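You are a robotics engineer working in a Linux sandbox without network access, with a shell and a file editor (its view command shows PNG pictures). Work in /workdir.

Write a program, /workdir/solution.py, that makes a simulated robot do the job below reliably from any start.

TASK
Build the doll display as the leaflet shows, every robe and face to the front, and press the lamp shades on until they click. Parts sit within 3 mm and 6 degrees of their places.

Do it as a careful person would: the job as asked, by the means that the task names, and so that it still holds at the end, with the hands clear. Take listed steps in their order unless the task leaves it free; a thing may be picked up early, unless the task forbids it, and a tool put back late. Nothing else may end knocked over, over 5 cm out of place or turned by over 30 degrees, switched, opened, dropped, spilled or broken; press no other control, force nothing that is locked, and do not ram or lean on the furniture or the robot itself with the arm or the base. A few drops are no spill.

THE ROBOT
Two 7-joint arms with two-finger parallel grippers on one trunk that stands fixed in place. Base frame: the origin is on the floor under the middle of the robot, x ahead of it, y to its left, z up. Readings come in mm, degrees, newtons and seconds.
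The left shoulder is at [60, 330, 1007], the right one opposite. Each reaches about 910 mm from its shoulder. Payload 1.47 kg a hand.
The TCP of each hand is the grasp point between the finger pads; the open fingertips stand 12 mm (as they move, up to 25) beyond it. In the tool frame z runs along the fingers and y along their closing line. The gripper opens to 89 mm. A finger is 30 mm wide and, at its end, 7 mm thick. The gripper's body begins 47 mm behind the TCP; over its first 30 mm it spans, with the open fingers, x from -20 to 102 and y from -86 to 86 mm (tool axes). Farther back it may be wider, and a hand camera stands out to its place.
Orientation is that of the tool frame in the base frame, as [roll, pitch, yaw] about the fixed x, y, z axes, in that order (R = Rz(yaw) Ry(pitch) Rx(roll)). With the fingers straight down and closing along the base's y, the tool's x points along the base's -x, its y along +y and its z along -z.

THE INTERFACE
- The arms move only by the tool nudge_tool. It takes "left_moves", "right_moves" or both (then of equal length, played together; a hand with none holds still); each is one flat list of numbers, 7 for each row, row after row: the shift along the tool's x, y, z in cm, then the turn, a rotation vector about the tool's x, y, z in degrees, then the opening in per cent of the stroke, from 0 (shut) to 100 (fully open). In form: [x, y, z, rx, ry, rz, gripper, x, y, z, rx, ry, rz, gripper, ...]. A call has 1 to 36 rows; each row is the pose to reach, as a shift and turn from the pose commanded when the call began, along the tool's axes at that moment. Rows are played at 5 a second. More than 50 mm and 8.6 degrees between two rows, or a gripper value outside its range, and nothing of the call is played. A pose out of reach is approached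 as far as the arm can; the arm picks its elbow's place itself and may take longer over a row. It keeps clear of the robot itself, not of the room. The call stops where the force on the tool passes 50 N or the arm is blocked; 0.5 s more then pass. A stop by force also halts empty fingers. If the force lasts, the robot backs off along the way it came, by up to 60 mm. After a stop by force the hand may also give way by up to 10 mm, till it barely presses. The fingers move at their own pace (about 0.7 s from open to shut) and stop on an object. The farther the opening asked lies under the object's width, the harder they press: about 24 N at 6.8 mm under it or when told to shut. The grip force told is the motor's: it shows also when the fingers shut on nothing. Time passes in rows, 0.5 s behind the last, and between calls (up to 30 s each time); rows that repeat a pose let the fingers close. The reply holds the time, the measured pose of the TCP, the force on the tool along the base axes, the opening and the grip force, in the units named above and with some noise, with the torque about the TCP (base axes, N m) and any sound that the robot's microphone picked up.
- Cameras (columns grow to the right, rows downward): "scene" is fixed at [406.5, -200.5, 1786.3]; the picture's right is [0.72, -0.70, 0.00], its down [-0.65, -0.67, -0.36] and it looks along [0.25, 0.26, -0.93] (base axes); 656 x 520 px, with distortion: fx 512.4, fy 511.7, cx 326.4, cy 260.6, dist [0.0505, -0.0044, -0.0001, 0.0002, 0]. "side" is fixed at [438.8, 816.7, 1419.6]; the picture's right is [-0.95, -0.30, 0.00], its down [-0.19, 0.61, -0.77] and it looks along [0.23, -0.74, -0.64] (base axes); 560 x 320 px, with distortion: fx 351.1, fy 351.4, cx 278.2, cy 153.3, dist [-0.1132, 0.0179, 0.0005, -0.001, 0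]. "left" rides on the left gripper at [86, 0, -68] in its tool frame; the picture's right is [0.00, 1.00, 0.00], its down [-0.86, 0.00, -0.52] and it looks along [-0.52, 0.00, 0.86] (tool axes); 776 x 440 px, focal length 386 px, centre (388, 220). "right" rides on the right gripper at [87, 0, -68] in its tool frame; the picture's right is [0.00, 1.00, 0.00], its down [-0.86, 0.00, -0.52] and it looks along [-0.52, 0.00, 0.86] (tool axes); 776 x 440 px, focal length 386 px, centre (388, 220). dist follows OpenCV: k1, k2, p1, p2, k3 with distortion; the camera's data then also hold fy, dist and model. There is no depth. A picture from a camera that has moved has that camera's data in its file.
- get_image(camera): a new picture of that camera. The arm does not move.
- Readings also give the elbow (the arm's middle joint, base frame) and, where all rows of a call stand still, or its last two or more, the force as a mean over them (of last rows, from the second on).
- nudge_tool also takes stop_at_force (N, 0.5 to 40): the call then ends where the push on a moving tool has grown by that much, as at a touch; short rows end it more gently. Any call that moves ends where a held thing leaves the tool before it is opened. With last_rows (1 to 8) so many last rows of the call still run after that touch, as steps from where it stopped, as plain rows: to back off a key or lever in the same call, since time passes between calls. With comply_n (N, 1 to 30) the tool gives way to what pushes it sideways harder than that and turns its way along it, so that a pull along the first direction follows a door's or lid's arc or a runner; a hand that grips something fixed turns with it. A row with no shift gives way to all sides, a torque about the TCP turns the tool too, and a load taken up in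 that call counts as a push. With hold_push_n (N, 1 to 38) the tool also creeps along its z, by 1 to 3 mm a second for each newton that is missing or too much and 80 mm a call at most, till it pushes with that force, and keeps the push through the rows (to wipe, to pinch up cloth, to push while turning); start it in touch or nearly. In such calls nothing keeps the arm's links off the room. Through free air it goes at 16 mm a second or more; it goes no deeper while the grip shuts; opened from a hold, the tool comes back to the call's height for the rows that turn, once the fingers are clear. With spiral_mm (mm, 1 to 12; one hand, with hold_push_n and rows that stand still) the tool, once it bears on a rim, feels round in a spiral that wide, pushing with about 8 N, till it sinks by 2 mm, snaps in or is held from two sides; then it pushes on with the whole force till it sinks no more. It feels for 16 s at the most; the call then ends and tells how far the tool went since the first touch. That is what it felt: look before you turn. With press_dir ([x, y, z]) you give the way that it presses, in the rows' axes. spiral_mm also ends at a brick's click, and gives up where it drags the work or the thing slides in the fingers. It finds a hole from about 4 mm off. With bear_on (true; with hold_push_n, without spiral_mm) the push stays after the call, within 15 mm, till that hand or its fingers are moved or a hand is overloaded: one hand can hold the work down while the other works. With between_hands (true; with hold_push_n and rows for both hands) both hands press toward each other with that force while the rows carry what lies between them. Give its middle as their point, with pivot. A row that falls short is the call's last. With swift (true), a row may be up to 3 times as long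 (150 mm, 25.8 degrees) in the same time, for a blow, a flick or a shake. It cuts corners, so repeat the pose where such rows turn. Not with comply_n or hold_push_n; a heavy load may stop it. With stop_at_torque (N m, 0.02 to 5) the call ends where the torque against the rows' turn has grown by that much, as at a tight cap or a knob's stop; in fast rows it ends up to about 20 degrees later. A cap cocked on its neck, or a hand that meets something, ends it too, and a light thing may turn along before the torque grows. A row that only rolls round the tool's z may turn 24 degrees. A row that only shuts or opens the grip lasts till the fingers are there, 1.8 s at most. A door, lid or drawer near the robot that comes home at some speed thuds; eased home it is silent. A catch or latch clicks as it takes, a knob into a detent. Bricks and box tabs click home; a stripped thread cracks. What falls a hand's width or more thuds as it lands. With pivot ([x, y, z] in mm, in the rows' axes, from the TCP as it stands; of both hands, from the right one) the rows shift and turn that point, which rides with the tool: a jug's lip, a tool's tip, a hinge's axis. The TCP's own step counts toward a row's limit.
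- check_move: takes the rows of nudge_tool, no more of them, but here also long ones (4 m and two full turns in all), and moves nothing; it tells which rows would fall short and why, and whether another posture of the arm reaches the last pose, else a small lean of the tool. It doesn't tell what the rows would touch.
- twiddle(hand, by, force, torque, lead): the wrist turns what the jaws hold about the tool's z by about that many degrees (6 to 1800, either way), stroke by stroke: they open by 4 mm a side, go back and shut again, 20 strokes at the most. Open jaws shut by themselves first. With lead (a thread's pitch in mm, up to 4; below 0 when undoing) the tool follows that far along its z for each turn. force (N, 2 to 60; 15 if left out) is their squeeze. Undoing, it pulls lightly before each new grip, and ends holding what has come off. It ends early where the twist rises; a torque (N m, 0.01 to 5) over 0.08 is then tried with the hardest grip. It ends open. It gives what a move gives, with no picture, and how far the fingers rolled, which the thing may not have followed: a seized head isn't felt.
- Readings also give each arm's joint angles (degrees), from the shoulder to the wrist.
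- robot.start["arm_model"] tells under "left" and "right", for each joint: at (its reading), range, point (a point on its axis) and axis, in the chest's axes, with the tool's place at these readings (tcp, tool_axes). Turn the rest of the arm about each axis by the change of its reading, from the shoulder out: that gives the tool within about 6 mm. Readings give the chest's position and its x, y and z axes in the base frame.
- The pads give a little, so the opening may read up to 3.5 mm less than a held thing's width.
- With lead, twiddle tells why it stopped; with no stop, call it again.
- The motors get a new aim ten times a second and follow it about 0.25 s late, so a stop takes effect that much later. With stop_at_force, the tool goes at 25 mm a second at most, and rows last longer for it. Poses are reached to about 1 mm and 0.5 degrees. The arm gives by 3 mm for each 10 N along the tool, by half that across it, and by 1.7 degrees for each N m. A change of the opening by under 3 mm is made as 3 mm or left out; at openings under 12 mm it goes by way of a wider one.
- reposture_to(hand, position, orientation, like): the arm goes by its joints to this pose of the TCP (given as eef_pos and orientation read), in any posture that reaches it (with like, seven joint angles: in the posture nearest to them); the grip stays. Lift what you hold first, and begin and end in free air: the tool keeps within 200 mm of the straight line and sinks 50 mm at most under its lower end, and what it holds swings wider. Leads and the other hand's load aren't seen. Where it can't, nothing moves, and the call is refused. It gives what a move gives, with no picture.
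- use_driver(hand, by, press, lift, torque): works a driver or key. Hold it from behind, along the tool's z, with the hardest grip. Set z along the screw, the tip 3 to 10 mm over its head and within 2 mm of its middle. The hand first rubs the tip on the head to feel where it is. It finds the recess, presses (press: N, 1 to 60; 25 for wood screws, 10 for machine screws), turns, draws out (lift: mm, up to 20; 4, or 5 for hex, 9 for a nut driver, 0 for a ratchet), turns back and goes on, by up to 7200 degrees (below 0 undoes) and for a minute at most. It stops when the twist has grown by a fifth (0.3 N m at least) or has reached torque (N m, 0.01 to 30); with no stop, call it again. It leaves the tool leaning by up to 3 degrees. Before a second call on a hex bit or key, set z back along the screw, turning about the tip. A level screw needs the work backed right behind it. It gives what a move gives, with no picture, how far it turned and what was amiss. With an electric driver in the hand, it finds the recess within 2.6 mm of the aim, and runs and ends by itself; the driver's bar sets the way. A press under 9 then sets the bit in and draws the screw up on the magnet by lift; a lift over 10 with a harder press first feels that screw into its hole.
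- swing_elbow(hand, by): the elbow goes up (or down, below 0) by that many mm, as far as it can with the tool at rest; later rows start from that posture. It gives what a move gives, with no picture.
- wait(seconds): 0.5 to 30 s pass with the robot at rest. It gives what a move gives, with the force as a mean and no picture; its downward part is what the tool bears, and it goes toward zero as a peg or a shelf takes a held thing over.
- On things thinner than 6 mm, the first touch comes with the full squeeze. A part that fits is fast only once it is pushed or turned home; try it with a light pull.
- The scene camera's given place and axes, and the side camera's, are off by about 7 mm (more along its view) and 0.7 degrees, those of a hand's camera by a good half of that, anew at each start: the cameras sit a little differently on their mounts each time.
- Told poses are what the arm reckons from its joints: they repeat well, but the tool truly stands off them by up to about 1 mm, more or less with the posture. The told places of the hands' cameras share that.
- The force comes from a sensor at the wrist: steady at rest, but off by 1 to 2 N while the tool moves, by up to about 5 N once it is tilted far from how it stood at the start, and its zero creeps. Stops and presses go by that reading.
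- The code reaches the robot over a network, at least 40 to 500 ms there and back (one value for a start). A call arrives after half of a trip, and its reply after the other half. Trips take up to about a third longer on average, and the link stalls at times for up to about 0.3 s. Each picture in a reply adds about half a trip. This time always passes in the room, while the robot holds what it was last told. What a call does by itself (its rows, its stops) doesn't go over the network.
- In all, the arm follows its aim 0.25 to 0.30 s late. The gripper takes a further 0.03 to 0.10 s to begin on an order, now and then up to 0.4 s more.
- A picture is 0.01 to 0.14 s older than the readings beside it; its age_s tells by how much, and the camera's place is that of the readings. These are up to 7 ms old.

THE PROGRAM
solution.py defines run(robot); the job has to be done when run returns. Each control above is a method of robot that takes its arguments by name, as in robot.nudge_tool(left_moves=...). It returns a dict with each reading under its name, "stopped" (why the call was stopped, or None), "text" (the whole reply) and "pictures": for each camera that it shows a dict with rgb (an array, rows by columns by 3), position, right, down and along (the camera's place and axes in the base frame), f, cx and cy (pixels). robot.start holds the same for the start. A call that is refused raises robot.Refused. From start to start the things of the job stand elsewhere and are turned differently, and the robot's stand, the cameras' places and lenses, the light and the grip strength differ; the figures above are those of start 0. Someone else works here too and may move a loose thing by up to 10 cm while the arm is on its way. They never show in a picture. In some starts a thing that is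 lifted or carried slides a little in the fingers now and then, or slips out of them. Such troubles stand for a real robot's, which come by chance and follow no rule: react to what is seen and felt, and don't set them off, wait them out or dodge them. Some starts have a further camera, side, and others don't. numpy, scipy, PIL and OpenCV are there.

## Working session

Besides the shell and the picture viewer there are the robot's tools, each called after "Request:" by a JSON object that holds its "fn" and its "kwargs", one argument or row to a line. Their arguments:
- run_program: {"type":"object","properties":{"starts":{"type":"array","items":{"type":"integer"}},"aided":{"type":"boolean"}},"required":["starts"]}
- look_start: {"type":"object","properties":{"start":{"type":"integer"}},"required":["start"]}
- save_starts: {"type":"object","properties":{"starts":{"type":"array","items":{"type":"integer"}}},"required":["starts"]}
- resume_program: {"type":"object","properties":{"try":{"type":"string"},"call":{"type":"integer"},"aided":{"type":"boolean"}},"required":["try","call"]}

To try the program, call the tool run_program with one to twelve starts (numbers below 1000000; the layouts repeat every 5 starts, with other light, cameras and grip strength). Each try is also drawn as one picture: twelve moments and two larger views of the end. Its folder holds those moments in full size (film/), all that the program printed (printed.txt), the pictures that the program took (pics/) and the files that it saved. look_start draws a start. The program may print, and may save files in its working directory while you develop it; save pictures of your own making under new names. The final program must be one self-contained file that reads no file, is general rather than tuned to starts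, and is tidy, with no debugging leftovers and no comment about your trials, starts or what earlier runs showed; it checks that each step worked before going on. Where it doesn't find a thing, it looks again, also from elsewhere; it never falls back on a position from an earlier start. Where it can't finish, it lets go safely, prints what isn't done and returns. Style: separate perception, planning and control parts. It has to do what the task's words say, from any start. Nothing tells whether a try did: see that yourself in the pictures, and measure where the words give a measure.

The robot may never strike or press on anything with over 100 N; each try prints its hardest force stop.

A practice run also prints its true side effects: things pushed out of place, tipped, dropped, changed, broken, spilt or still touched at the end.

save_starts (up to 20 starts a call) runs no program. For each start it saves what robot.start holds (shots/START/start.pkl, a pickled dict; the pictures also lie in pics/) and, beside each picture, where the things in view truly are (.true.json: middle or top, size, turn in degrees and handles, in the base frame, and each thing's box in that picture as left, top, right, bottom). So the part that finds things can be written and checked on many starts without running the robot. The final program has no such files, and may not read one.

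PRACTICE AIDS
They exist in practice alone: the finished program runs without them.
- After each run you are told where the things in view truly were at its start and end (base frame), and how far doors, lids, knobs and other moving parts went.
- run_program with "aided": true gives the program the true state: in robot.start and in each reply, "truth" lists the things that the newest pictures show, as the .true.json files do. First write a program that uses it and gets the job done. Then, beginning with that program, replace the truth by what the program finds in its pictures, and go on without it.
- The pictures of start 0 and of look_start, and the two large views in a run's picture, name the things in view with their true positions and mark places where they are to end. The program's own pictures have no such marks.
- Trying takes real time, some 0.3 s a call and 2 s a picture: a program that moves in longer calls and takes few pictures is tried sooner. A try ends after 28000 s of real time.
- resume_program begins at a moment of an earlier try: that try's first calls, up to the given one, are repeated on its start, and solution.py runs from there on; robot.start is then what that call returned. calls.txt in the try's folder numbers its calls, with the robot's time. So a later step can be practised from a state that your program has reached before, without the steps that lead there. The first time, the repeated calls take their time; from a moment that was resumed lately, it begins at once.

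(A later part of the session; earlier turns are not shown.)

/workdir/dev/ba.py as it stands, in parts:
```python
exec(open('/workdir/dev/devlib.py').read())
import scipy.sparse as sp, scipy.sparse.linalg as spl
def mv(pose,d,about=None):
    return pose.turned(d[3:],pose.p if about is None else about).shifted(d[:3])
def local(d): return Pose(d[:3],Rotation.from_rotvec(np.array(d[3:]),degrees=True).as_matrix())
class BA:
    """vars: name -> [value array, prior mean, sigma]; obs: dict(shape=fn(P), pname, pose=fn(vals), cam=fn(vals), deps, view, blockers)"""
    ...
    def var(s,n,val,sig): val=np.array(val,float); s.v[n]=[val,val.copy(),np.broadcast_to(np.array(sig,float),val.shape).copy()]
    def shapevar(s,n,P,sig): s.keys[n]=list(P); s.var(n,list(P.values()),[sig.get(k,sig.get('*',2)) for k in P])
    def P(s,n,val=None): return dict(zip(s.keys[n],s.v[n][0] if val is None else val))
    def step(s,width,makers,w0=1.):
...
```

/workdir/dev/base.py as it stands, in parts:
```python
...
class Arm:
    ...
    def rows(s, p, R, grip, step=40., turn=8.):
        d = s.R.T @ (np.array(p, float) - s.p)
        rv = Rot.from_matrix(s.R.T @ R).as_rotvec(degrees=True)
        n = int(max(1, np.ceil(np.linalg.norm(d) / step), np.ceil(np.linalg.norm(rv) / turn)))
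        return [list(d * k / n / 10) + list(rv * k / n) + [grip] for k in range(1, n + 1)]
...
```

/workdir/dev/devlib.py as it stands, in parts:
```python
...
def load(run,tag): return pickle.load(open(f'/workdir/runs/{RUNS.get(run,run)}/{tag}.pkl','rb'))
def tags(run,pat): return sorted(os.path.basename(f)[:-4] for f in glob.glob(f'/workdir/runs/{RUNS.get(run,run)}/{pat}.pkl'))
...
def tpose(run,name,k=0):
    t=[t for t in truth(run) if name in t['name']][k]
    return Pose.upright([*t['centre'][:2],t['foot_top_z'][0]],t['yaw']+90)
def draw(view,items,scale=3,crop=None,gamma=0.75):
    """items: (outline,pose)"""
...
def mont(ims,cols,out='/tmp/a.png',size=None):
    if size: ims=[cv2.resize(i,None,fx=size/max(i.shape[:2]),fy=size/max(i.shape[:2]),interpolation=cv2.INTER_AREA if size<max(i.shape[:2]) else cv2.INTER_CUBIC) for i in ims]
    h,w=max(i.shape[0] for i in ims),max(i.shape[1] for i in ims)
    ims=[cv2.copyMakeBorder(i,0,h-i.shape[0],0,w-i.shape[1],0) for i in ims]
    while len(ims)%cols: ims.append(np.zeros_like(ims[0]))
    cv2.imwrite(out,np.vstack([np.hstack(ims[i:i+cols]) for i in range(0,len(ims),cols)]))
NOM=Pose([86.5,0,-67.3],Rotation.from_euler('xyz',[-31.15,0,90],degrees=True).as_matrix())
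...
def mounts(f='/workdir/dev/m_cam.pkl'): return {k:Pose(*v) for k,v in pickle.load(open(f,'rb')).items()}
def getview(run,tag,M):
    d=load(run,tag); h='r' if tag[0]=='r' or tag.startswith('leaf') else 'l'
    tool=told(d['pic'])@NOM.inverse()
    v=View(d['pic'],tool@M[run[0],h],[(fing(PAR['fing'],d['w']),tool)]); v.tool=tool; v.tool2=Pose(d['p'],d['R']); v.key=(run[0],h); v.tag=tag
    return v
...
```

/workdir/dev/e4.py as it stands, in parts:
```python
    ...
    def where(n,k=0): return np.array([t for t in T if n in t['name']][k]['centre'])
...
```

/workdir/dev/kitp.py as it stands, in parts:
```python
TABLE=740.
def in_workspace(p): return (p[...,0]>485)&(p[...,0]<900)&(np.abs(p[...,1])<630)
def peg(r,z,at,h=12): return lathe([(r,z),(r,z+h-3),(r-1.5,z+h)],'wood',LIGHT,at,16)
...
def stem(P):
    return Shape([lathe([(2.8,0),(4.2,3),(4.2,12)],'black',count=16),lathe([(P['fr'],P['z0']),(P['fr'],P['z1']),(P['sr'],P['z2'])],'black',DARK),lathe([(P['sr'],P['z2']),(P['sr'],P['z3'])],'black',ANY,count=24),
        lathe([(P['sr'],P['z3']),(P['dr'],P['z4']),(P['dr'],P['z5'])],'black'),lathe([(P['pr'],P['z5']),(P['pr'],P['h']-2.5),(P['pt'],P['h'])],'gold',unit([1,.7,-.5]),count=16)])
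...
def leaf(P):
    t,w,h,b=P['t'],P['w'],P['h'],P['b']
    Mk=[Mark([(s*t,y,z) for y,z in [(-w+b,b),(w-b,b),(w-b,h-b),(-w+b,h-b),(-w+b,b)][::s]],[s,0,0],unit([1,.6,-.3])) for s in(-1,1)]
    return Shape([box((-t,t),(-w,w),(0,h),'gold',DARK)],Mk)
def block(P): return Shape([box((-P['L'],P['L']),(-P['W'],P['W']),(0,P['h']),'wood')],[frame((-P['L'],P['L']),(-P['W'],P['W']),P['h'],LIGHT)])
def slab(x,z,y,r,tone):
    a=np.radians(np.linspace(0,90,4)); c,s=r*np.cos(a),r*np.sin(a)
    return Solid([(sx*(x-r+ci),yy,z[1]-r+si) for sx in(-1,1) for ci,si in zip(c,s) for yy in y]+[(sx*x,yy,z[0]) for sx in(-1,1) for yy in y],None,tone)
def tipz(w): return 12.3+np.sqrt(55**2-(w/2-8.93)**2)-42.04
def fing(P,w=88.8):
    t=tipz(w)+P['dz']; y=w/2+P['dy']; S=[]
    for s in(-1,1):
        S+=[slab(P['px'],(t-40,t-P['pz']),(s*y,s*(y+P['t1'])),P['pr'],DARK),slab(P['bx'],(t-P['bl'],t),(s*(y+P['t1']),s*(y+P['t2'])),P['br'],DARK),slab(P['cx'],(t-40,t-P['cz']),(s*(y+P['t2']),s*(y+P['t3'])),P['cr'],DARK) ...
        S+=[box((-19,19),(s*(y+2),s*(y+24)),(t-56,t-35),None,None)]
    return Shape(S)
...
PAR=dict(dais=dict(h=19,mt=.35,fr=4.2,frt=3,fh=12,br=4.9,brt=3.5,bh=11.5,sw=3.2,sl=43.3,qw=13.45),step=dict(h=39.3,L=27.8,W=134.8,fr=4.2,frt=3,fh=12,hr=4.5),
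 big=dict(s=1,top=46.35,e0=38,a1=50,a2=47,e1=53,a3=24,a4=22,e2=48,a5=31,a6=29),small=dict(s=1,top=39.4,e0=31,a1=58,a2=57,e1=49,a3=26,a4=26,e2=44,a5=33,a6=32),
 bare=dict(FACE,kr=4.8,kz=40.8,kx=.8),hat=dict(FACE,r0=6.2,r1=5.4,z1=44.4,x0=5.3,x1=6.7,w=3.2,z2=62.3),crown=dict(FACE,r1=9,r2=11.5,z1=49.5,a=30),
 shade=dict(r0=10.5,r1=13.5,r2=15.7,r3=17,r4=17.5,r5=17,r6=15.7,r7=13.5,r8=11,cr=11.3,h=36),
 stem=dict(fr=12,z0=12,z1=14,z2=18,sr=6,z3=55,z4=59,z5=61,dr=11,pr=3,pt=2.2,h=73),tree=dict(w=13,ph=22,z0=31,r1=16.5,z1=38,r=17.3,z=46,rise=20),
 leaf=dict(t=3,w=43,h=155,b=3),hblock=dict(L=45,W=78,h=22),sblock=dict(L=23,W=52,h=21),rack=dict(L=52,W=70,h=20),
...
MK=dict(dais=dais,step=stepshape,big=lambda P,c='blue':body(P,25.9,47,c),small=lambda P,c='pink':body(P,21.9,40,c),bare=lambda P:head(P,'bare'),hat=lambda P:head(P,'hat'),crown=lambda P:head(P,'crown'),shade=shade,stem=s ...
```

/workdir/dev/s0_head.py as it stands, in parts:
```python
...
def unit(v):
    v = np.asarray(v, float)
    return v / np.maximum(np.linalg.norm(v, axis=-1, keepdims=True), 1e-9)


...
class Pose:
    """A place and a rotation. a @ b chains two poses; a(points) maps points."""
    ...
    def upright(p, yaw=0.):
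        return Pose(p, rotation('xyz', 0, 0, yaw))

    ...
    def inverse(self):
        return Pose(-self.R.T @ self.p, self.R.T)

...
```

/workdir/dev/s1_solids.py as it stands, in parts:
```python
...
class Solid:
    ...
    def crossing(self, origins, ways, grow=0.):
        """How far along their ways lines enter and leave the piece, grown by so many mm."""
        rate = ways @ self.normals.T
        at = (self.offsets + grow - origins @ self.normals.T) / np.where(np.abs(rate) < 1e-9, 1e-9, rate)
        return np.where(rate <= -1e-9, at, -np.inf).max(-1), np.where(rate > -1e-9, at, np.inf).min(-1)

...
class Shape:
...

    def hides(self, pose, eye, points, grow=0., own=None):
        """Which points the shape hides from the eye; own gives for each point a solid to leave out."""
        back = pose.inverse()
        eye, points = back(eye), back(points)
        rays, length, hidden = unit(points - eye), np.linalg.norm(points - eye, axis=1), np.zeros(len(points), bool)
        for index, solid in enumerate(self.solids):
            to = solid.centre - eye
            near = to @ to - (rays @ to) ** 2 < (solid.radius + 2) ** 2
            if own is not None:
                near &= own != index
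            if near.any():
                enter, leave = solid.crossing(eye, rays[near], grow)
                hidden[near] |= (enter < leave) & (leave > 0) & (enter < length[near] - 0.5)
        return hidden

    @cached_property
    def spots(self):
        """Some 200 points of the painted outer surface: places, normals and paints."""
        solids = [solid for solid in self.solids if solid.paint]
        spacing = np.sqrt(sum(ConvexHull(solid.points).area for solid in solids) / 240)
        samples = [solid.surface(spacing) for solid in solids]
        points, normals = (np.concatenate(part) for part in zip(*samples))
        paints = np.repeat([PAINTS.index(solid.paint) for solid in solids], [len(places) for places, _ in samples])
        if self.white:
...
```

View /tmp/a.png

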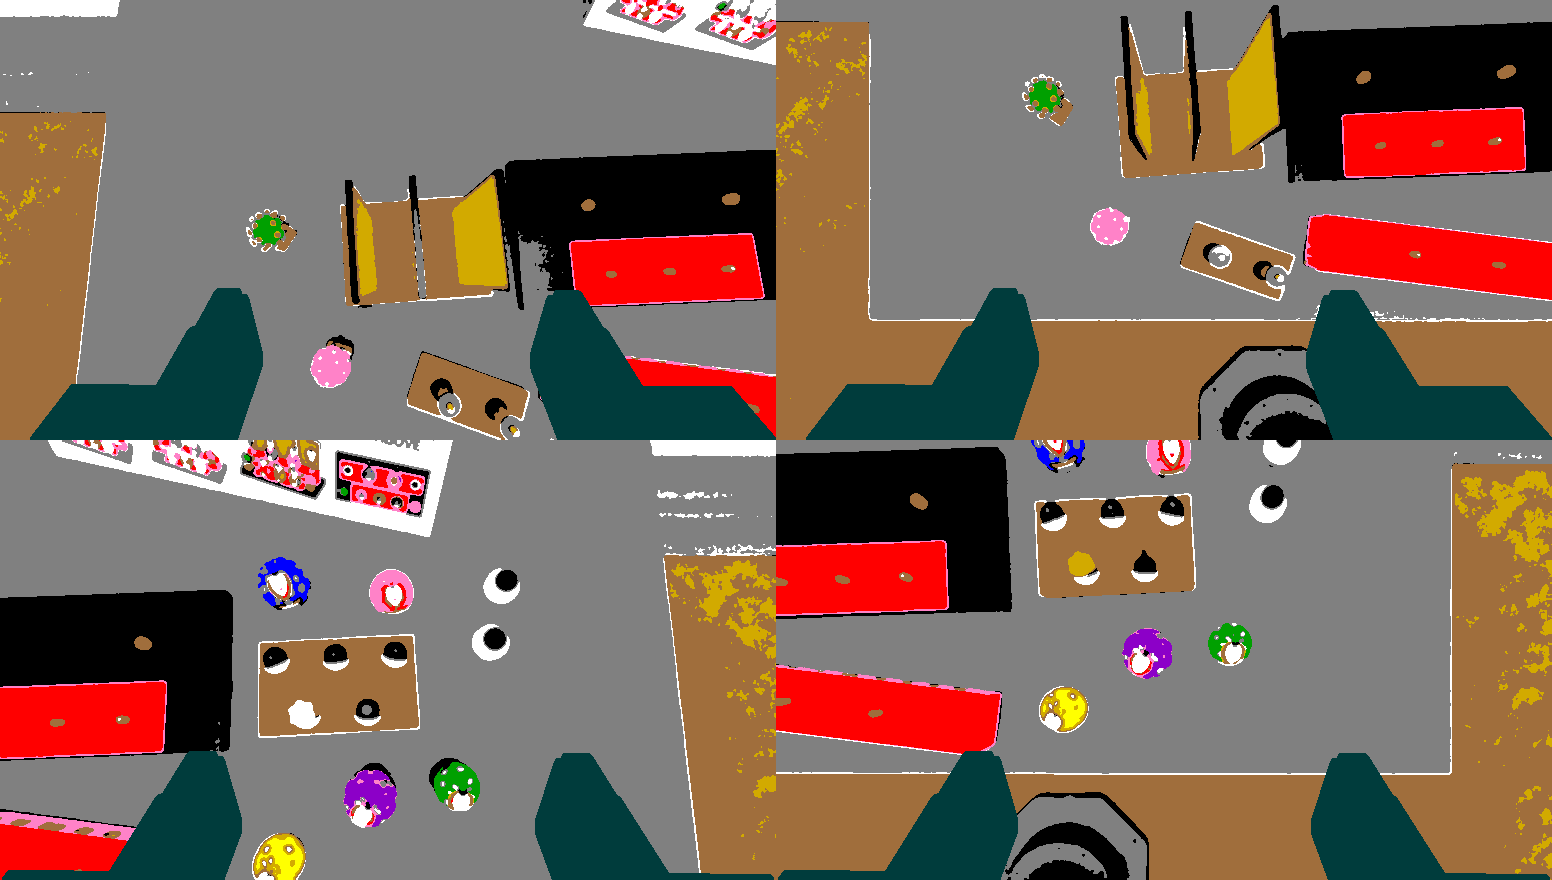

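```bash
cd /workdir/dev; python3 - <<'E'
s=open('s3_fit.py').read()
s=s.replace("""        for shape, pose in self.riders:
            paints[self.cover""","""        wood = np.argwhere(paints == PAINTS.index('wood'))
        paints[tuple(wood[~in_workspace(self.at_height(wood[:, ::-1], TABLE + 20))].T)] = EXPLAINED
        for shape, pose in self.riders:
            paints[self.cover""")
open('s3_fit.py','w').write(s)
E
cat > t13.py <<'E'
exec(open('/workdir/dev/devlib.py').read())
M=mounts(); out={}
for run in '01234':
    VS=[getview(run,t,M) for t in tags(run,'[rl]s?')]; known=[]
    def put(name,k,c,p): out[run,name]=(k,c,p.p,p.R); known.append((MK[k](PAR[k],*([c] if c else [])),p))
    put('dais','dais',None,tpose(run,'dais')); put('step','step',None,tpose(run,'step'))
    for n,k in(('blue','big'),('purple','big'),('pink','small'),('yellow','small'),('green','small')): put(n,k,n,tpose(run,n))
    put('hat','hat',None,tpose(run,'hat')); put('crown','crown',None,tpose(run,'crown'))
    for i in range(3):
        put('bare%d'%i,'bare',None,tpose(run,'bare',i))
        g=tpose(run,'leaf',i); S=leaf(PAR['leaf']); f=Fit(S,g,VS[:3],[1,1,.5,1,3,1],axes=g.R); put('leaf%d'%i,'leaf',None,f.pose)
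    def best(S,gs,sl): return max((Fit(S,g,VS,sl,known,pivot=[0,0,0]) for g in gs),key=lambda f:f.score)
    b=tpose(run,'bare',2).p; d=tpose(run,'bare',1).p-tpose(run,'bare',0).p; yaw=np.degrees(np.arctan2(d[1],d[0]))-90
    f=best(block(PAR['hblock']),[Pose.upright([*b[:2],740],yaw)@Pose([-26,0,0])],[5,5,.3,.1,.1,2]); put('hblock','hblock',None,f.pose); print(run,f.score,end=' ')
    g=tpose(run,'leaf',1); f=best(block(PAR['rack']),[Pose.upright([*g.p[:2],740],g.yaw-90)],[5,5,.3,.1,.1,2]); put('rack','rack',None,f.pose); print(f.score,end=' ')
    for n,k,c in(('sblock','sblock',None),('ptree','tree','pink'),('gtree','tree','green'),('shade0','shade',None),('shade1','shade',None)):
        S=MK[k](PAR[k],*([c] if c else [])); f=best(S,propose(S,VS,known,740,False),[5,5,.3,.1,.1,15 if k=='tree' else 4]); put(n,k,c,f.pose); print(n,f.pose.p[:2].round(),round(f.score,2),end=' ')
    sb=Pose(*out[run,'sblock'][2:]); print(sb.inverse()(tpose(run,'stem').p))
    for i in(0,1):
        f=best(stem(PAR['stem']),[sb@Pose([0,50*i-25,9])],[3,3,.3,1,1,.1]); put('stem%d'%i,'stem',None,f.pose)
pickle.dump(out,open('/workdir/dev/poses.pkl','wb'))
E
python3 t13.py
cat > t14.py <<'E'
exec(open('/workdir/dev/ba.py').read())
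M=mounts(); B=BA(); PO=pickle.load(open('/workdir/dev/poses.pkl','rb'))
SIG=dict(big={'s':.02,'top':.3,'*':4},small={'s':.02,'top':.3,'*':4},bare={'*':2},crown={'a':3,'*':2},dais={'mt':.1,'*':1},fing={'*':1},shade={'*':1},stem={'*':1.5},hblock={'*':4},rack={'*':4},sblock={'*':4})
for k in PAR: B.shapevar(k,PAR[k],SIG.get(k,{}))
FW=float(sys.argv[1])
for run in '01234':
    SH={n:(MK[k](PAR[k],*([c] if c else [])),Pose(p,R),k) for (r,n),(k,c,p,R) in PO.items() if r==run}
    VS=[getview(run,t,M) for t in tags(run,'[lr]??')]
    for h in 'lr':
        B.var(('m',run,h),np.zeros(6),[2,2,2,.5,.5,.5])
        D=[v for v in VS if v.tag[0]==h]; pic=dict(load(run,D[0].tag)['pic']); pic['rgb']=np.percentile([d.rgb for d in D],75,axis=0)
        B.obs.append(dict(shape='fing',view=View(pic,NOM),cam=lambda V,k=(run,h):M[k]@local(V[('m',)+k]),pose=lambda V:Pose(),deps=[('m',run,h)],w=FW,name=(run,h,'fing'),spacing=2))
    for v in VS: B.var(('v',run,v.tag),np.zeros(6),[.25]*3+[.03]*3)
    for n,(S,p0,k) in SH.items():
        tl=2 if k in('bare','hat','crown','stem','leaf') else .1
        B.var((run,n),np.zeros(6),[2,2,.3,tl,tl,.5 if k in('big','small','bare','hat','crown','shade','stem') else 3])
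        bl=[(a,b) for kk,(a,b,_) in SH.items() if kk!=n and np.linalg.norm(b.p-p0.p)<230]
        for v in VS:
            if np.linalg.norm(v.camera.p-p0.p)>(330 if S.radius<45 else 460): continue
            o=Outline(S,p0,v); 
            if len(o.points)<25: continue
            bv=[(a,b) for a,b in bl if a.hides(b,v.camera.p,p0(o.points),3).any()]
            B.obs.append(dict(shape=k,view=v,blockers=bv,cam=lambda V,v=v,kv=('v',run,v.tag):mv(v.tool,V[kv])@M[v.key]@local(V[('m',)+v.key]),pose=lambda V,p0=p0,key=(run,n):mv(p0,V[key]),deps=[(run,n),('v',run,v.tag),('m',)+v.key],name=(run,v.tag,n),spacing=3 if S.radius<45 else 6))
for w in eval(sys.argv[2]): r=B.step(w,MK)
print(r,len(B.obs))
for k in MK: print(k,'met %.2f'%np.mean([o['met'] for o in B.obs if o['shape']==k]),' '.join('%s=%.2f'%kv for kv in B.P(k).items()))
pickle.dump({k:B.P(k) for k in MK},open('/workdir/dev/PAR.pkl','wb'))
for (r,n),(k,c,p,R) in PO.items(): q=mv(Pose(p,R),B.v[r,n][0]); PO[r,n]=(k,c,q.p,q.R)
pickle.dump(PO,open('/workdir/dev/poses.pkl','wb'))
pickle.dump({k:((m@local(B.v[('m',)+k][0])).p,(m@local(B.v[('m',)+k][0])).R) for k,m in M.items()},open('/workdir/dev/m_cam.pkl','wb'))
print('fing',[round(o['met'],2) for o in B.obs if o['shape']=='fing'],'viewsd',np.std([v[0] for k,v in B.v.items() if k[0]=='v'],0))
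ims=[]
for k in ('stem','tree','shade','crown'):
    L=sorted([o for o in B.obs if o['shape']==k],key=lambda o:-len(o['ol'].points))[:18:3]; ims+=[draw(o['view'],[(o['ol'],o['at'])],5,8) for o in L]
mont(ims,6,size=260)
E
time python3 t14.py 1 "(4,3,3,2,2,1.5,1,1)"
```

```text
0 0.7467336683417085 0.7373358348968105 sblock [ 549. -580.] 0.21 ptree [628. 459.] 0.8 gtree [697. 459.] 0.67 shade0 [ 769. -351.] 0.92 shade1 [ 679. -352.] 0.91 [-935.04   42.94    9.02]
1 0.7823834196891192 0.8221797323135756 sblock [ 551. -580.] 0.21 ptree [595. 387.] 0.69 gtree [723. 452.] 0.71 shade0 [ 819. -375.] 0.86 shade1 [ 761. -362.] 0.83 [-861.49   14.54    9.02]
2 0.7663934426229508 0.7472727272727273 sblock [ 576. -580.] 0.22 ptree [564. 455.] 0.79 gtree [633. 326.] 0.65 shade0 [ 773. -376.] 0.94 shade1 [ 706. -331.] 0.93 [908.23  34.05   9.02]
3 0.709577754891864 0.7787307032590052 sblock [ 599. -582.] 0.19 ptree [567. 423.] 0.7 gtree [715. 483.] 0.63 shade0 [ 795. -383.] 0.85 shade1 [ 681. -381.] 0.73 [922.57  51.8    9.06]
4 0.7807203389830508 0.762962962962963 sblock [ 536. -580.] 0.23 ptree [561. 469.] 0.76 gtree [734. 489.] 0.65 shade0 [ 811. -333.] 0.82 shade1 [ 713. -371.] 0.77 [939.98 -68.2    9.01]
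[0.91 0.3 ] 828
dais met 0.96 h=18.04 mt=0.55 fr=3.85 frt=2.92 fh=11.03 br=4.94 brt=3.66 bh=11.49 sw=3.08 sl=43.18 qw=13.45
step met 0.97 h=39.13 L=27.72 W=134.69 fr=3.63 frt=2.98 fh=11.00 hr=4.55
big met 0.92 s=1.03 top=46.35 e0=35.88 a1=50.03 a2=43.40 e1=53.11 a3=22.64 a4=18.47 e2=47.57 a5=31.04 a6=28.32
small met 0.92 s=1.01 top=38.73 e0=29.77 a1=57.82 a2=51.50 e1=49.76 a3=26.05 a4=22.45 e2=43.13 a5=36.15 a6=33.12
bare met 0.92 f0=75.49 f1=71.65 f2=60.68 f3=39.46 f4=45.77 f5=48.31 kr=4.62 kz=41.63 kx=-0.17
hat met 0.91 f0=75.33 f1=71.82 f2=60.87 f3=39.60 f4=45.96 f5=48.38 r0=6.28 r1=5.51 z1=44.18 x0=5.34 x1=6.73 w=3.17 z2=62.15
crown met 0.91 f0=74.11 f1=71.70 f2=60.76 f3=39.26 f4=45.86 f5=48.27 r1=12.12 r2=8.99 z1=49.18 a=30.24
shade met 0.93 r0=9.70 r1=14.02 r2=15.83 r3=17.18 r4=17.30 r5=17.56 r6=16.32 r7=13.50 r8=13.10 cr=11.46 h=35.18
stem met 0.00 fr=11.88 z0=12.00 z1=13.92 z2=17.63 sr=6.71 z3=55.00 z4=59.00 z5=61.00 dr=11.00 pr=3.00 pt=2.20 h=73.00
tree met 0.76 w=12.94 ph=21.42 z0=31.00 r1=16.48 z1=37.95 r=18.39 z=46.11 rise=22.50
leaf met 0.79 t=2.81 w=42.42 h=155.01 b=3.21
hblock met 0.82 L=45.02 W=76.54 h=24.01
sblock met 0.46 L=23.87 W=52.09 h=19.95
rack met 0.87 L=52.45 W=69.46 h=21.94
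fing met 0.82 dz=0.70 dy=1.09 px=17.25 pz=-0.19 pr=4.90 t1=-0.11 bx=16.89 bl=38.00 br=6.14 t2=5.02 cx=6.83 cz=2.16 cr=11.05 t3=13.43
fing [np.float64(0.81), np.float64(0.85), np.float64(0.81), np.float64(0.82), np.float64(0.85), np.float64(0.82), np.float64(0.77), np.float64(0.84), np.float64(0.81), np.float64(0.81)] viewsd [0.19 0.22 0.22 0.01 0.01 0.02]
real	0m27.250s
user	0m28.267s
sys	0m1.127s
```

View /tmp/a.png

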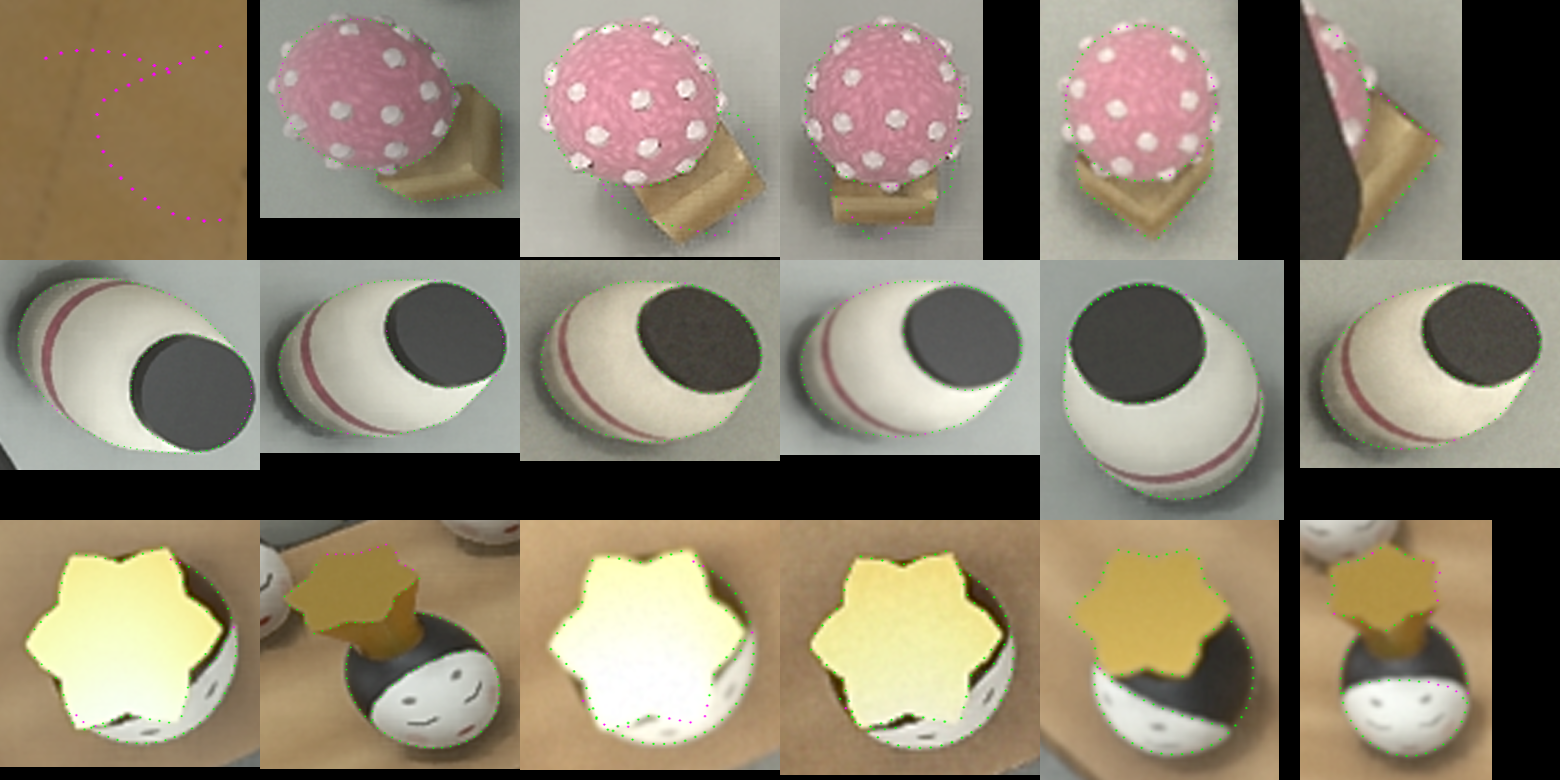

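```bash
cd /workdir/dev; cat > t15.py <<'E'
exec(open('/workdir/dev/devlib.py').read())
M=mounts(); ims=[]
for run in '01234':
    VS=[getview(run,t,M) for t in tags(run,'[rl]s?')]
    X,Y=np.meshgrid(np.arange(1000,350,-3.),np.arange(750,-750,-3.),indexing='ij'); P=np.dstack([X,Y,0*X+740]); acc=0;n=0
    for v in VS:
        px=v.project(P); ok=v.contains(px); q=np.rint(px*ok[...,None]).astype(int); ok&=v.paints[q[...,1],q[...,0]]!=UNSEEN
        acc=acc+v.sample(px)*ok[...,None]; n=n+ok
    im=(acc/np.maximum(n,1)[...,None]).astype(np.uint8)[...,::-1].copy()
    for x in range(400,1000,100):
        for y in range(-700,701,100): cv2.circle(im,((750-y)//3,(1000-x)//3),2,(0,0,255) if y==0 or x==500 else (255,255,0),-1)
    ims.append(im)
mont(ims,3)
E
python3 t15.py
```

```text
(no output)
```

View /tmp/a.png

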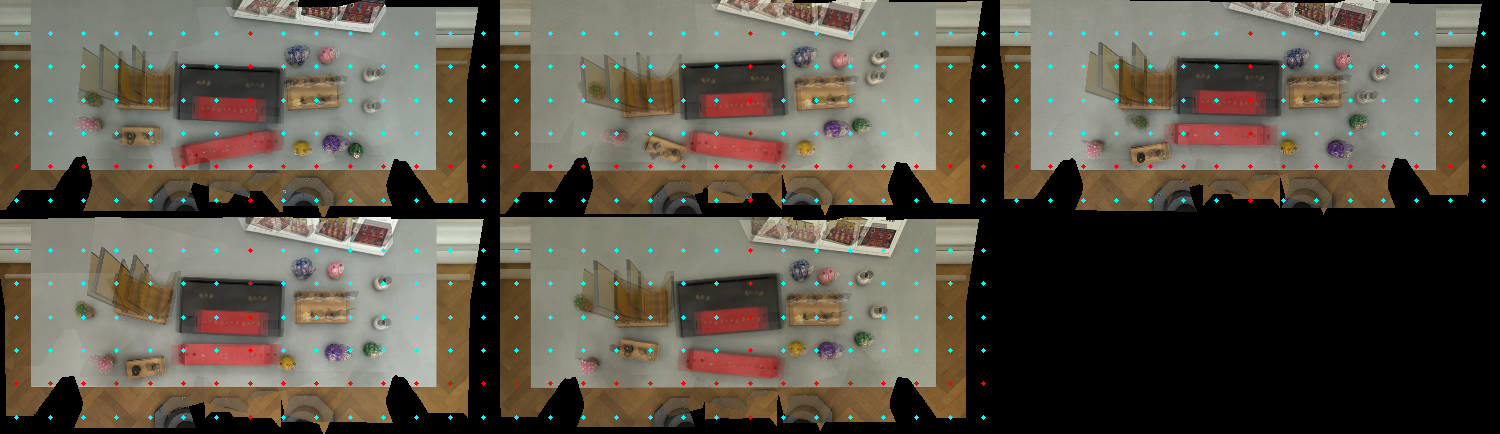

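```bash
cd /workdir/dev; python3 - <<'E'
s=open('s3_fit.py').read()
s=s.replace("""        wood = np.argwhere(paints == PAINTS.index('wood'))
        paints[tuple(wood[~in_workspace(self.at_height(wood[:, ::-1], TABLE + 20))].T)] = EXPLAINED
""","")
s=s.replace("~shape.hides(pose, eye, world[seen], -0.8, rows[seen, 5])","~shape.hides(pose, eye, world[seen], -0.8, rows[seen, 5].astype(int))")
s=s.replace("""        merit = likeness(shape, places, turns, views, images)[0]
""","""        merit = likeness(shape, places, turns, views, images)[0] * in_workspace(tries)
""")
open('s3_fit.py','w').write(s)
s=open('s1_solids.py').read()
a=s.index("    def hides"); b=s.index("    @cached_property")
s=s[:a]+'''    def hides(self, pose, eye, points, grow=0., own=None):
        """Which points the shape hides from the eye.

        For the shape's own outline, own names each point's piece; it is also lost before another of its paint.
        """
        back = pose.inverse()
        eye, points = back(eye), back(points)
        rays, length, hidden = unit(points - eye), np.linalg.norm(points - eye, axis=1), np.zeros(len(points), bool)
        own = np.full(len(points), -1) if own is None else own
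        paints = np.array([solid.paint for solid in self.solids] + [''] * (len(self.marks) + 1))[own]
        for index, solid in enumerate(self.solids):
            to = solid.centre - eye
            near = (to @ to - (rays @ to) ** 2 < (solid.radius + 2) ** 2) & (own != index)
            if near.any():
                alike = paints[near] == solid.paint
                enter, leave = solid.crossing(eye, rays[near], np.where(alike, 0.1, grow)[:, None])
                hidden[near] |= (enter < leave) & (leave > 0) & (alike | (enter < length[near] - 0.5))
        return hidden

'''+s[b:]
open('s1_solids.py','w').write(s)
s=open('kitp.py').read()
s=s.replace("(p[...,0]>485)&(p[...,0]<900)&(np.abs(p[...,1])<630)","(p[...,0]>500)&(p[...,0]<900)&(p[...,1]>-540)&(p[...,1]<640)")
s=s.replace("for yy in y],None,tone)","for yy in y],'black',tone)").replace("(t-56,t-35),None,None)","(t-56,t-35),'black',None)")
open('kitp.py','w').write(s)
import pickle
P=pickle.load(open('PAR.pkl','rb'))
for k in('fing','stem','sblock','tree'): del P[k]
pickle.dump(P,open('PAR.pkl','wb'))
s=open('t13.py').read()
s=s.replace("f=best(S,propose(S,VS,known,740,False),","G=propose(S,VS,known,740,False); f=best(S,G if k!='tree' else [G[0]@Pose.upright([0,0,0],a) for a in range(0,90,15)],")
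s=s.replace("VS=[getview(run,t,M) for t in tags(run,'[rl]s?')]","VS=[getview(run,t,M) for t in tags(run,'[rl]s?')+tags(run,'lt?')]").replace("VS[:3]","VS[:3]+VS[6:]")
open('t13.py','w').write(s)
s=open('t14.py').read()
s=s.replace("fing={'*':1}","fing={'*':.3,'cr':2,'cz':1,'cx':1}")
s=s.replace("for k in ('stem','tree','shade','crown'):","for k in ('stem','tree','leaf','fing'):")
open('t14.py','w').write(s)
E
python3 t13.py;  python3 t14.py 1 "(4,3,3,2,2,1.5,1,1)"
```

```text
0 0.7786259541984732 0.7571533382245048 sblock [596. 330.] 0.53 ptree [627. 458.] 0.71 gtree [697. 459.] 0.66 shade0 [ 769. -351.] 0.94 shade1 [ 679. -352.] 0.9 [  2.62 -24.66   8.67]
1 0.792022792022792 0.7823343848580442 sblock [557. 259.] 0.58 ptree [595. 387.] 0.75 gtree [722. 451.] 0.69 shade0 [ 819. -375.] 0.85 shade1 [ 761. -361.] 0.83 [ -2.95 -24.62   8.8 ]
2 0.8131212723658051 0.7821576763485477 sblock [545. 298.] 0.59 ptree [564. 453.] 0.76 gtree [633. 325.] 0.74 shade0 [ 773. -376.] 0.93 shade1 [ 706. -331.] 0.92 [-2.42 30.37  8.74]
3 0.7649363369245837 0.8168016194331984 sblock [554. 310.] 0.56 ptree [570. 423.] 0.79 gtree [714. 483.] 0.76 shade0 [ 795. -383.] 0.85 shade1 [ 680. -381.] 0.73 [-2.65 31.17  9.57]
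4 0.7894201424211598 0.7720588235294118 sblock [604. 330.] 0.48 ptree [562. 470.] 0.7 gtree [733. 487.] 0.75 shade0 [ 811. -332.] 0.8 shade1 [ 713. -371.] 0.72 [-0.47 29.99  8.38]
[0.94 0.29] 904
dais met 0.96 h=18.05 mt=0.58 fr=3.85 frt=2.95 fh=11.01 br=4.94 brt=3.77 bh=11.37 sw=3.08 sl=43.18 qw=13.45
step met 0.97 h=39.14 L=27.72 W=134.68 fr=3.58 frt=2.94 fh=11.06 hr=4.54
big met 0.92 s=1.03 top=46.35 e0=35.88 a1=50.03 a2=43.30 e1=52.98 a3=22.61 a4=18.19 e2=47.59 a5=31.05 a6=28.25
small met 0.93 s=1.02 top=38.73 e0=29.77 a1=57.81 a2=51.02 e1=49.80 a3=26.09 a4=22.11 e2=43.14 a5=36.16 a6=33.17
bare met 0.98 f0=75.75 f1=71.74 f2=60.73 f3=39.46 f4=45.74 f5=48.30 kr=4.72 kz=41.26 kx=0.05
hat met 0.98 f0=75.64 f1=72.06 f2=60.98 f3=39.76 f4=46.05 f5=48.55 r0=8.24 r1=5.05 z1=45.07 x0=5.43 x1=6.81 w=3.19 z2=62.12
crown met 0.91 f0=74.20 f1=72.13 f2=60.82 f3=39.21 f4=45.80 f5=48.29 r1=12.13 r2=8.99 z1=49.19 a=30.26
shade met 0.93 r0=9.54 r1=14.04 r2=15.82 r3=17.14 r4=17.30 r5=17.53 r6=16.33 r7=13.50 r8=13.11 cr=11.46 h=35.17
stem met 0.93 fr=11.85 z0=12.00 z1=15.31 z2=18.00 sr=5.75 z3=55.00 z4=60.42 z5=62.65 dr=9.83 pr=2.77 pt=2.28 h=72.12
tree met 0.81 w=12.99 ph=21.29 z0=31.00 r1=16.68 z1=38.16 r=18.45 z=46.16 rise=22.46
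leaf met 0.79 t=2.81 w=42.41 h=154.98 b=3.21
hblock met 0.93 L=45.02 W=75.00 h=24.10
sblock met 0.97 L=24.93 W=54.84 h=21.97
rack met 0.82 L=52.45 W=68.57 h=21.98
fing met 1.00 dz=-0.04 dy=0.02 px=14.68 pz=0.88 pr=2.83 t1=1.77 bx=15.85 bl=38.00 br=3.18 t2=6.86 cx=7.67 cz=8.52 cr=4.07 t3=13.92
fing [np.float64(1.0), np.float64(1.0), np.float64(1.0), np.float64(1.0), np.float64(1.0), np.float64(1.0), np.float64(0.99), np.float64(1.0), np.float64(1.0), np.float64(1.0)] viewsd [0.18 0.22 0.21 0.01 0.01 0.02]
```

View /tmp/a.png

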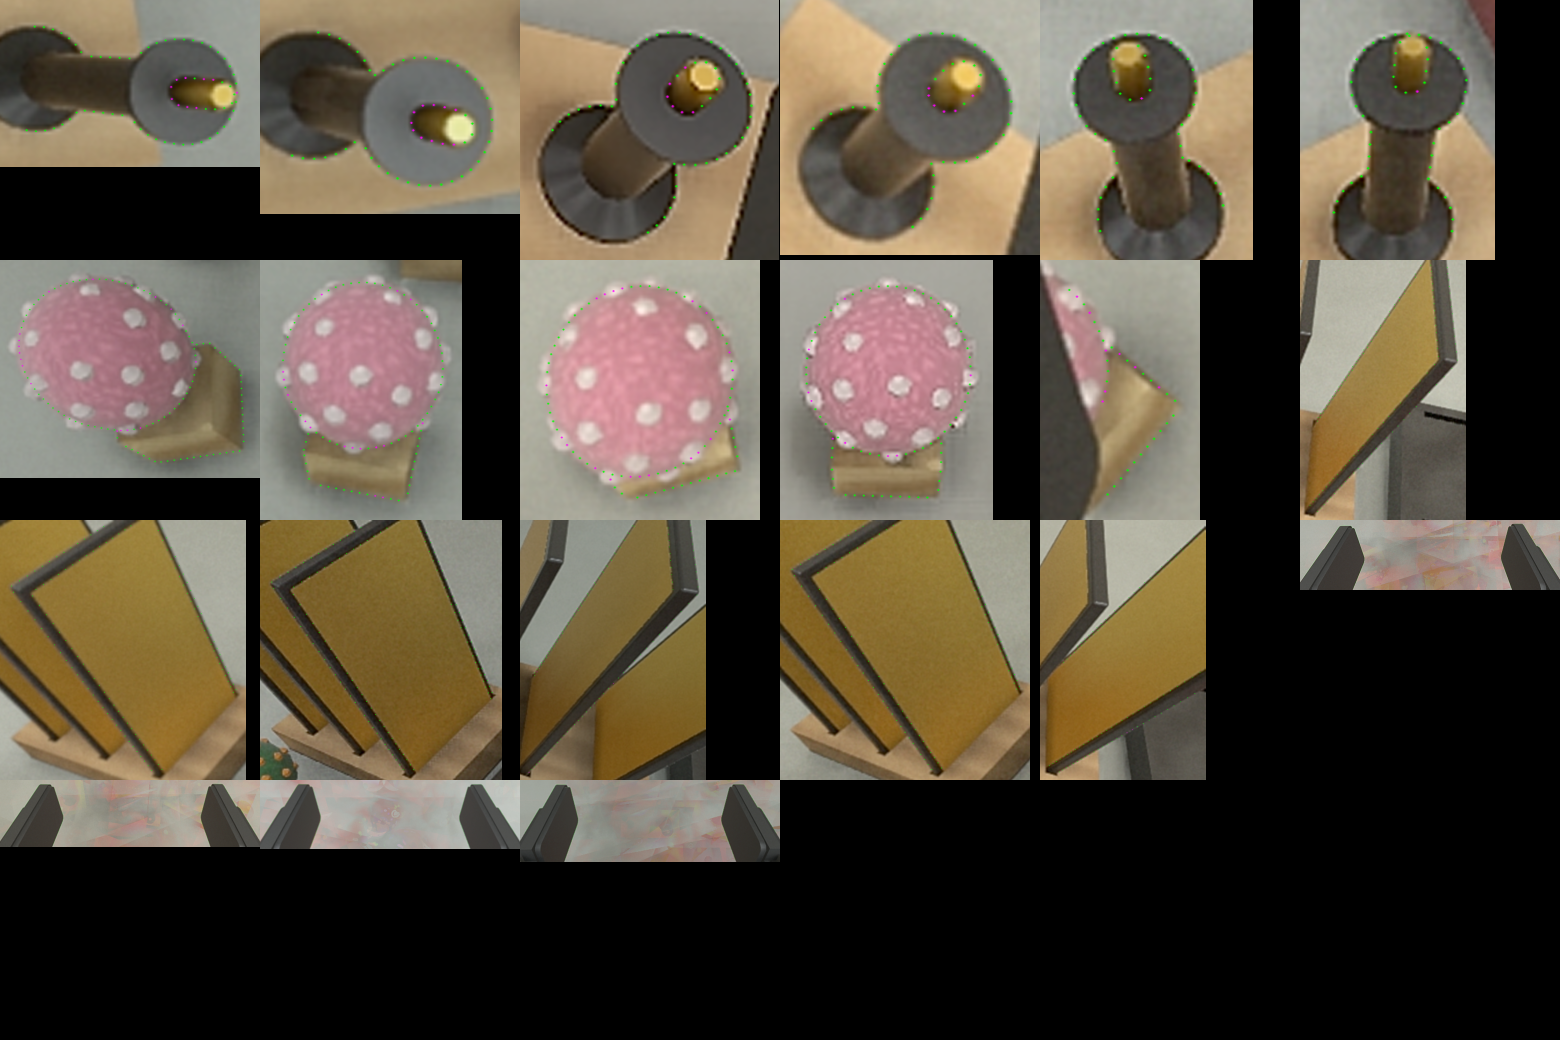

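```bash
cd /workdir/dev; cat > t16.py <<'E'
exec(open('/workdir/dev/devlib.py').read())
M=mounts(); PO=pickle.load(open('poses.pkl','rb')); G=lambda r,n:Pose(*PO[r,n][2:])
for r in '01234':
    for h,L in(('hblock',['hat','crown','bare0','bare1','bare2']),('sblock',['stem0','stem1']),('rack',['leaf0','leaf1','leaf2'])):
        print(r,h,*[(G(r,h).inverse()@G(r,n))([0,0,14]).round(1) for n in L],*[Rotation.from_matrix((G(r,h).inverse()@G(r,n)).R).as_euler('xyz',degrees=True).round(1) for n in L if h=='rack'])
ims=[]
U,V=np.meshgrid(np.arange(110,-110,-.75),np.arange(110,-110,-.75),indexing='ij'); th=np.radians(np.hypot(U,V)); ph=np.arctan2(V,U)
n=np.dstack([np.sin(th)*np.cos(ph),np.sin(th)*np.sin(ph),np.cos(th)]); pts=n*[19.6,19.6,23.6]+[0,0,46.1]
for name in('ptree','gtree'):
  for r in '01234':
    acc=0;wt=0;pose=G(r,name)
    for t in tags(r,'l[slt]?'):
        v=getview(r,t,M); w=pose(pts); px=v.project(w); d=v.camera.p-w; f=np.sum(n@pose.R.T*unit(d),-1); ok=v.contains(px)&(f>.3)
        q=np.rint(px*ok[...,None]).astype(int); ok&=v.paints[q[...,1],q[...,0]]!=UNSEEN
        for k in range(3): ok&=~leaf(PAR['leaf']).hides(G(r,'leaf%d'%k),v.camera.p,w.reshape(-1,3),2).reshape(ok.shape)
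        ww=(ok*f**2/np.linalg.norm(d,axis=-1)**4)[...,None]; acc=acc+ww*v.sample(px); wt=wt+ww
    ims.append((255*(acc/np.maximum(wt,1e-20)/255)**.7).astype(np.uint8)[...,::-1])
mont(ims,5); pickle.dump(ims,open('/tmp/trees.pkl','wb'))
E
python3 t16.py
```

```text
0 hblock [-26.3 -28.   22.9] [-26.5  27.8  22.9] [ 25.8 -56.   23. ] [25.8 55.9 23.1] [25.8 -0.  23. ]
0 sblock [ -0.1 -28.   24. ] [-0.  27.9 24.2]
0 rack [ 0.2 39.1 19.5] [ 0.2 -5.8 19.7] [  0.2 -52.   19.6] [-0.1  3.1 90. ] [-0.1  3.  89.9] [-0.  -2.9 90. ]
1 hblock [-26.3 -28.   22.8] [-26.6  27.9  22.9] [ 25.4 -55.9  22.8] [25.6 55.8 22.8] [25.5 -0.1 22.8]
1 sblock [ -0.1 -28.   23.7] [ 0.1 27.9 23.8]
1 rack [-0.2 51.7 19.8] [ 0.   6.8 20.1] [  0.1 -39.3  19.7] [ 0.1  3.2 90.1] [-0.   3.1 90. ] [-0.  -2.9 90. ]
2 hblock [-26.3 -28.   22.9] [-26.5  27.8  22.8] [ 25.8 -55.9  23.1] [25.9 56.  23. ] [25.8  0.  22.9]
2 sblock [  0.1 -28.1  23.9] [ 0.3 27.8 23.8]
2 rack [-0.2 51.7 20.1] [-0.3  6.9 20.2] [ -0.  -39.3  19.6] [ 0.1  3.  90.1] [ 0.2  3.  90.1] [ 0.1 -3.1 90.1]
3 hblock [-26.3 -28.   22.9] [-26.6  27.8  23.2] [ 25.5 -55.9  22.9] [25.6 55.8 23. ] [25.5 -0.1 22.9]
3 sblock [  0.4 -28.2  23.5] [ 0.5 27.9 23.4]
3 rack [ 0.1 51.9 20.5] [ 0.1  6.8 20.2] [  0.  -39.4  19.8] [-0.1  3.  90. ] [-0.   3.2 89.9] [ 0.1 -2.9 90. ]
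4 hblock [-26.3 -28.1  22.9] [-26.5  27.8  23. ] [ 25.7 -56.1  22.9] [25.7 55.8 23. ] [25.7 -0.2 22.9]
4 sblock [ -0.2 -27.9  24. ] [ 0.1 28.  23.8]
4 rack [ 0.1 51.9 19.6] [ 0.1  6.9 19.8] [  0.2 -39.3  19.6] [-0.1  3.  90. ] [-0.1  3.1 89.9] [-0.  -2.9 90. ]
```

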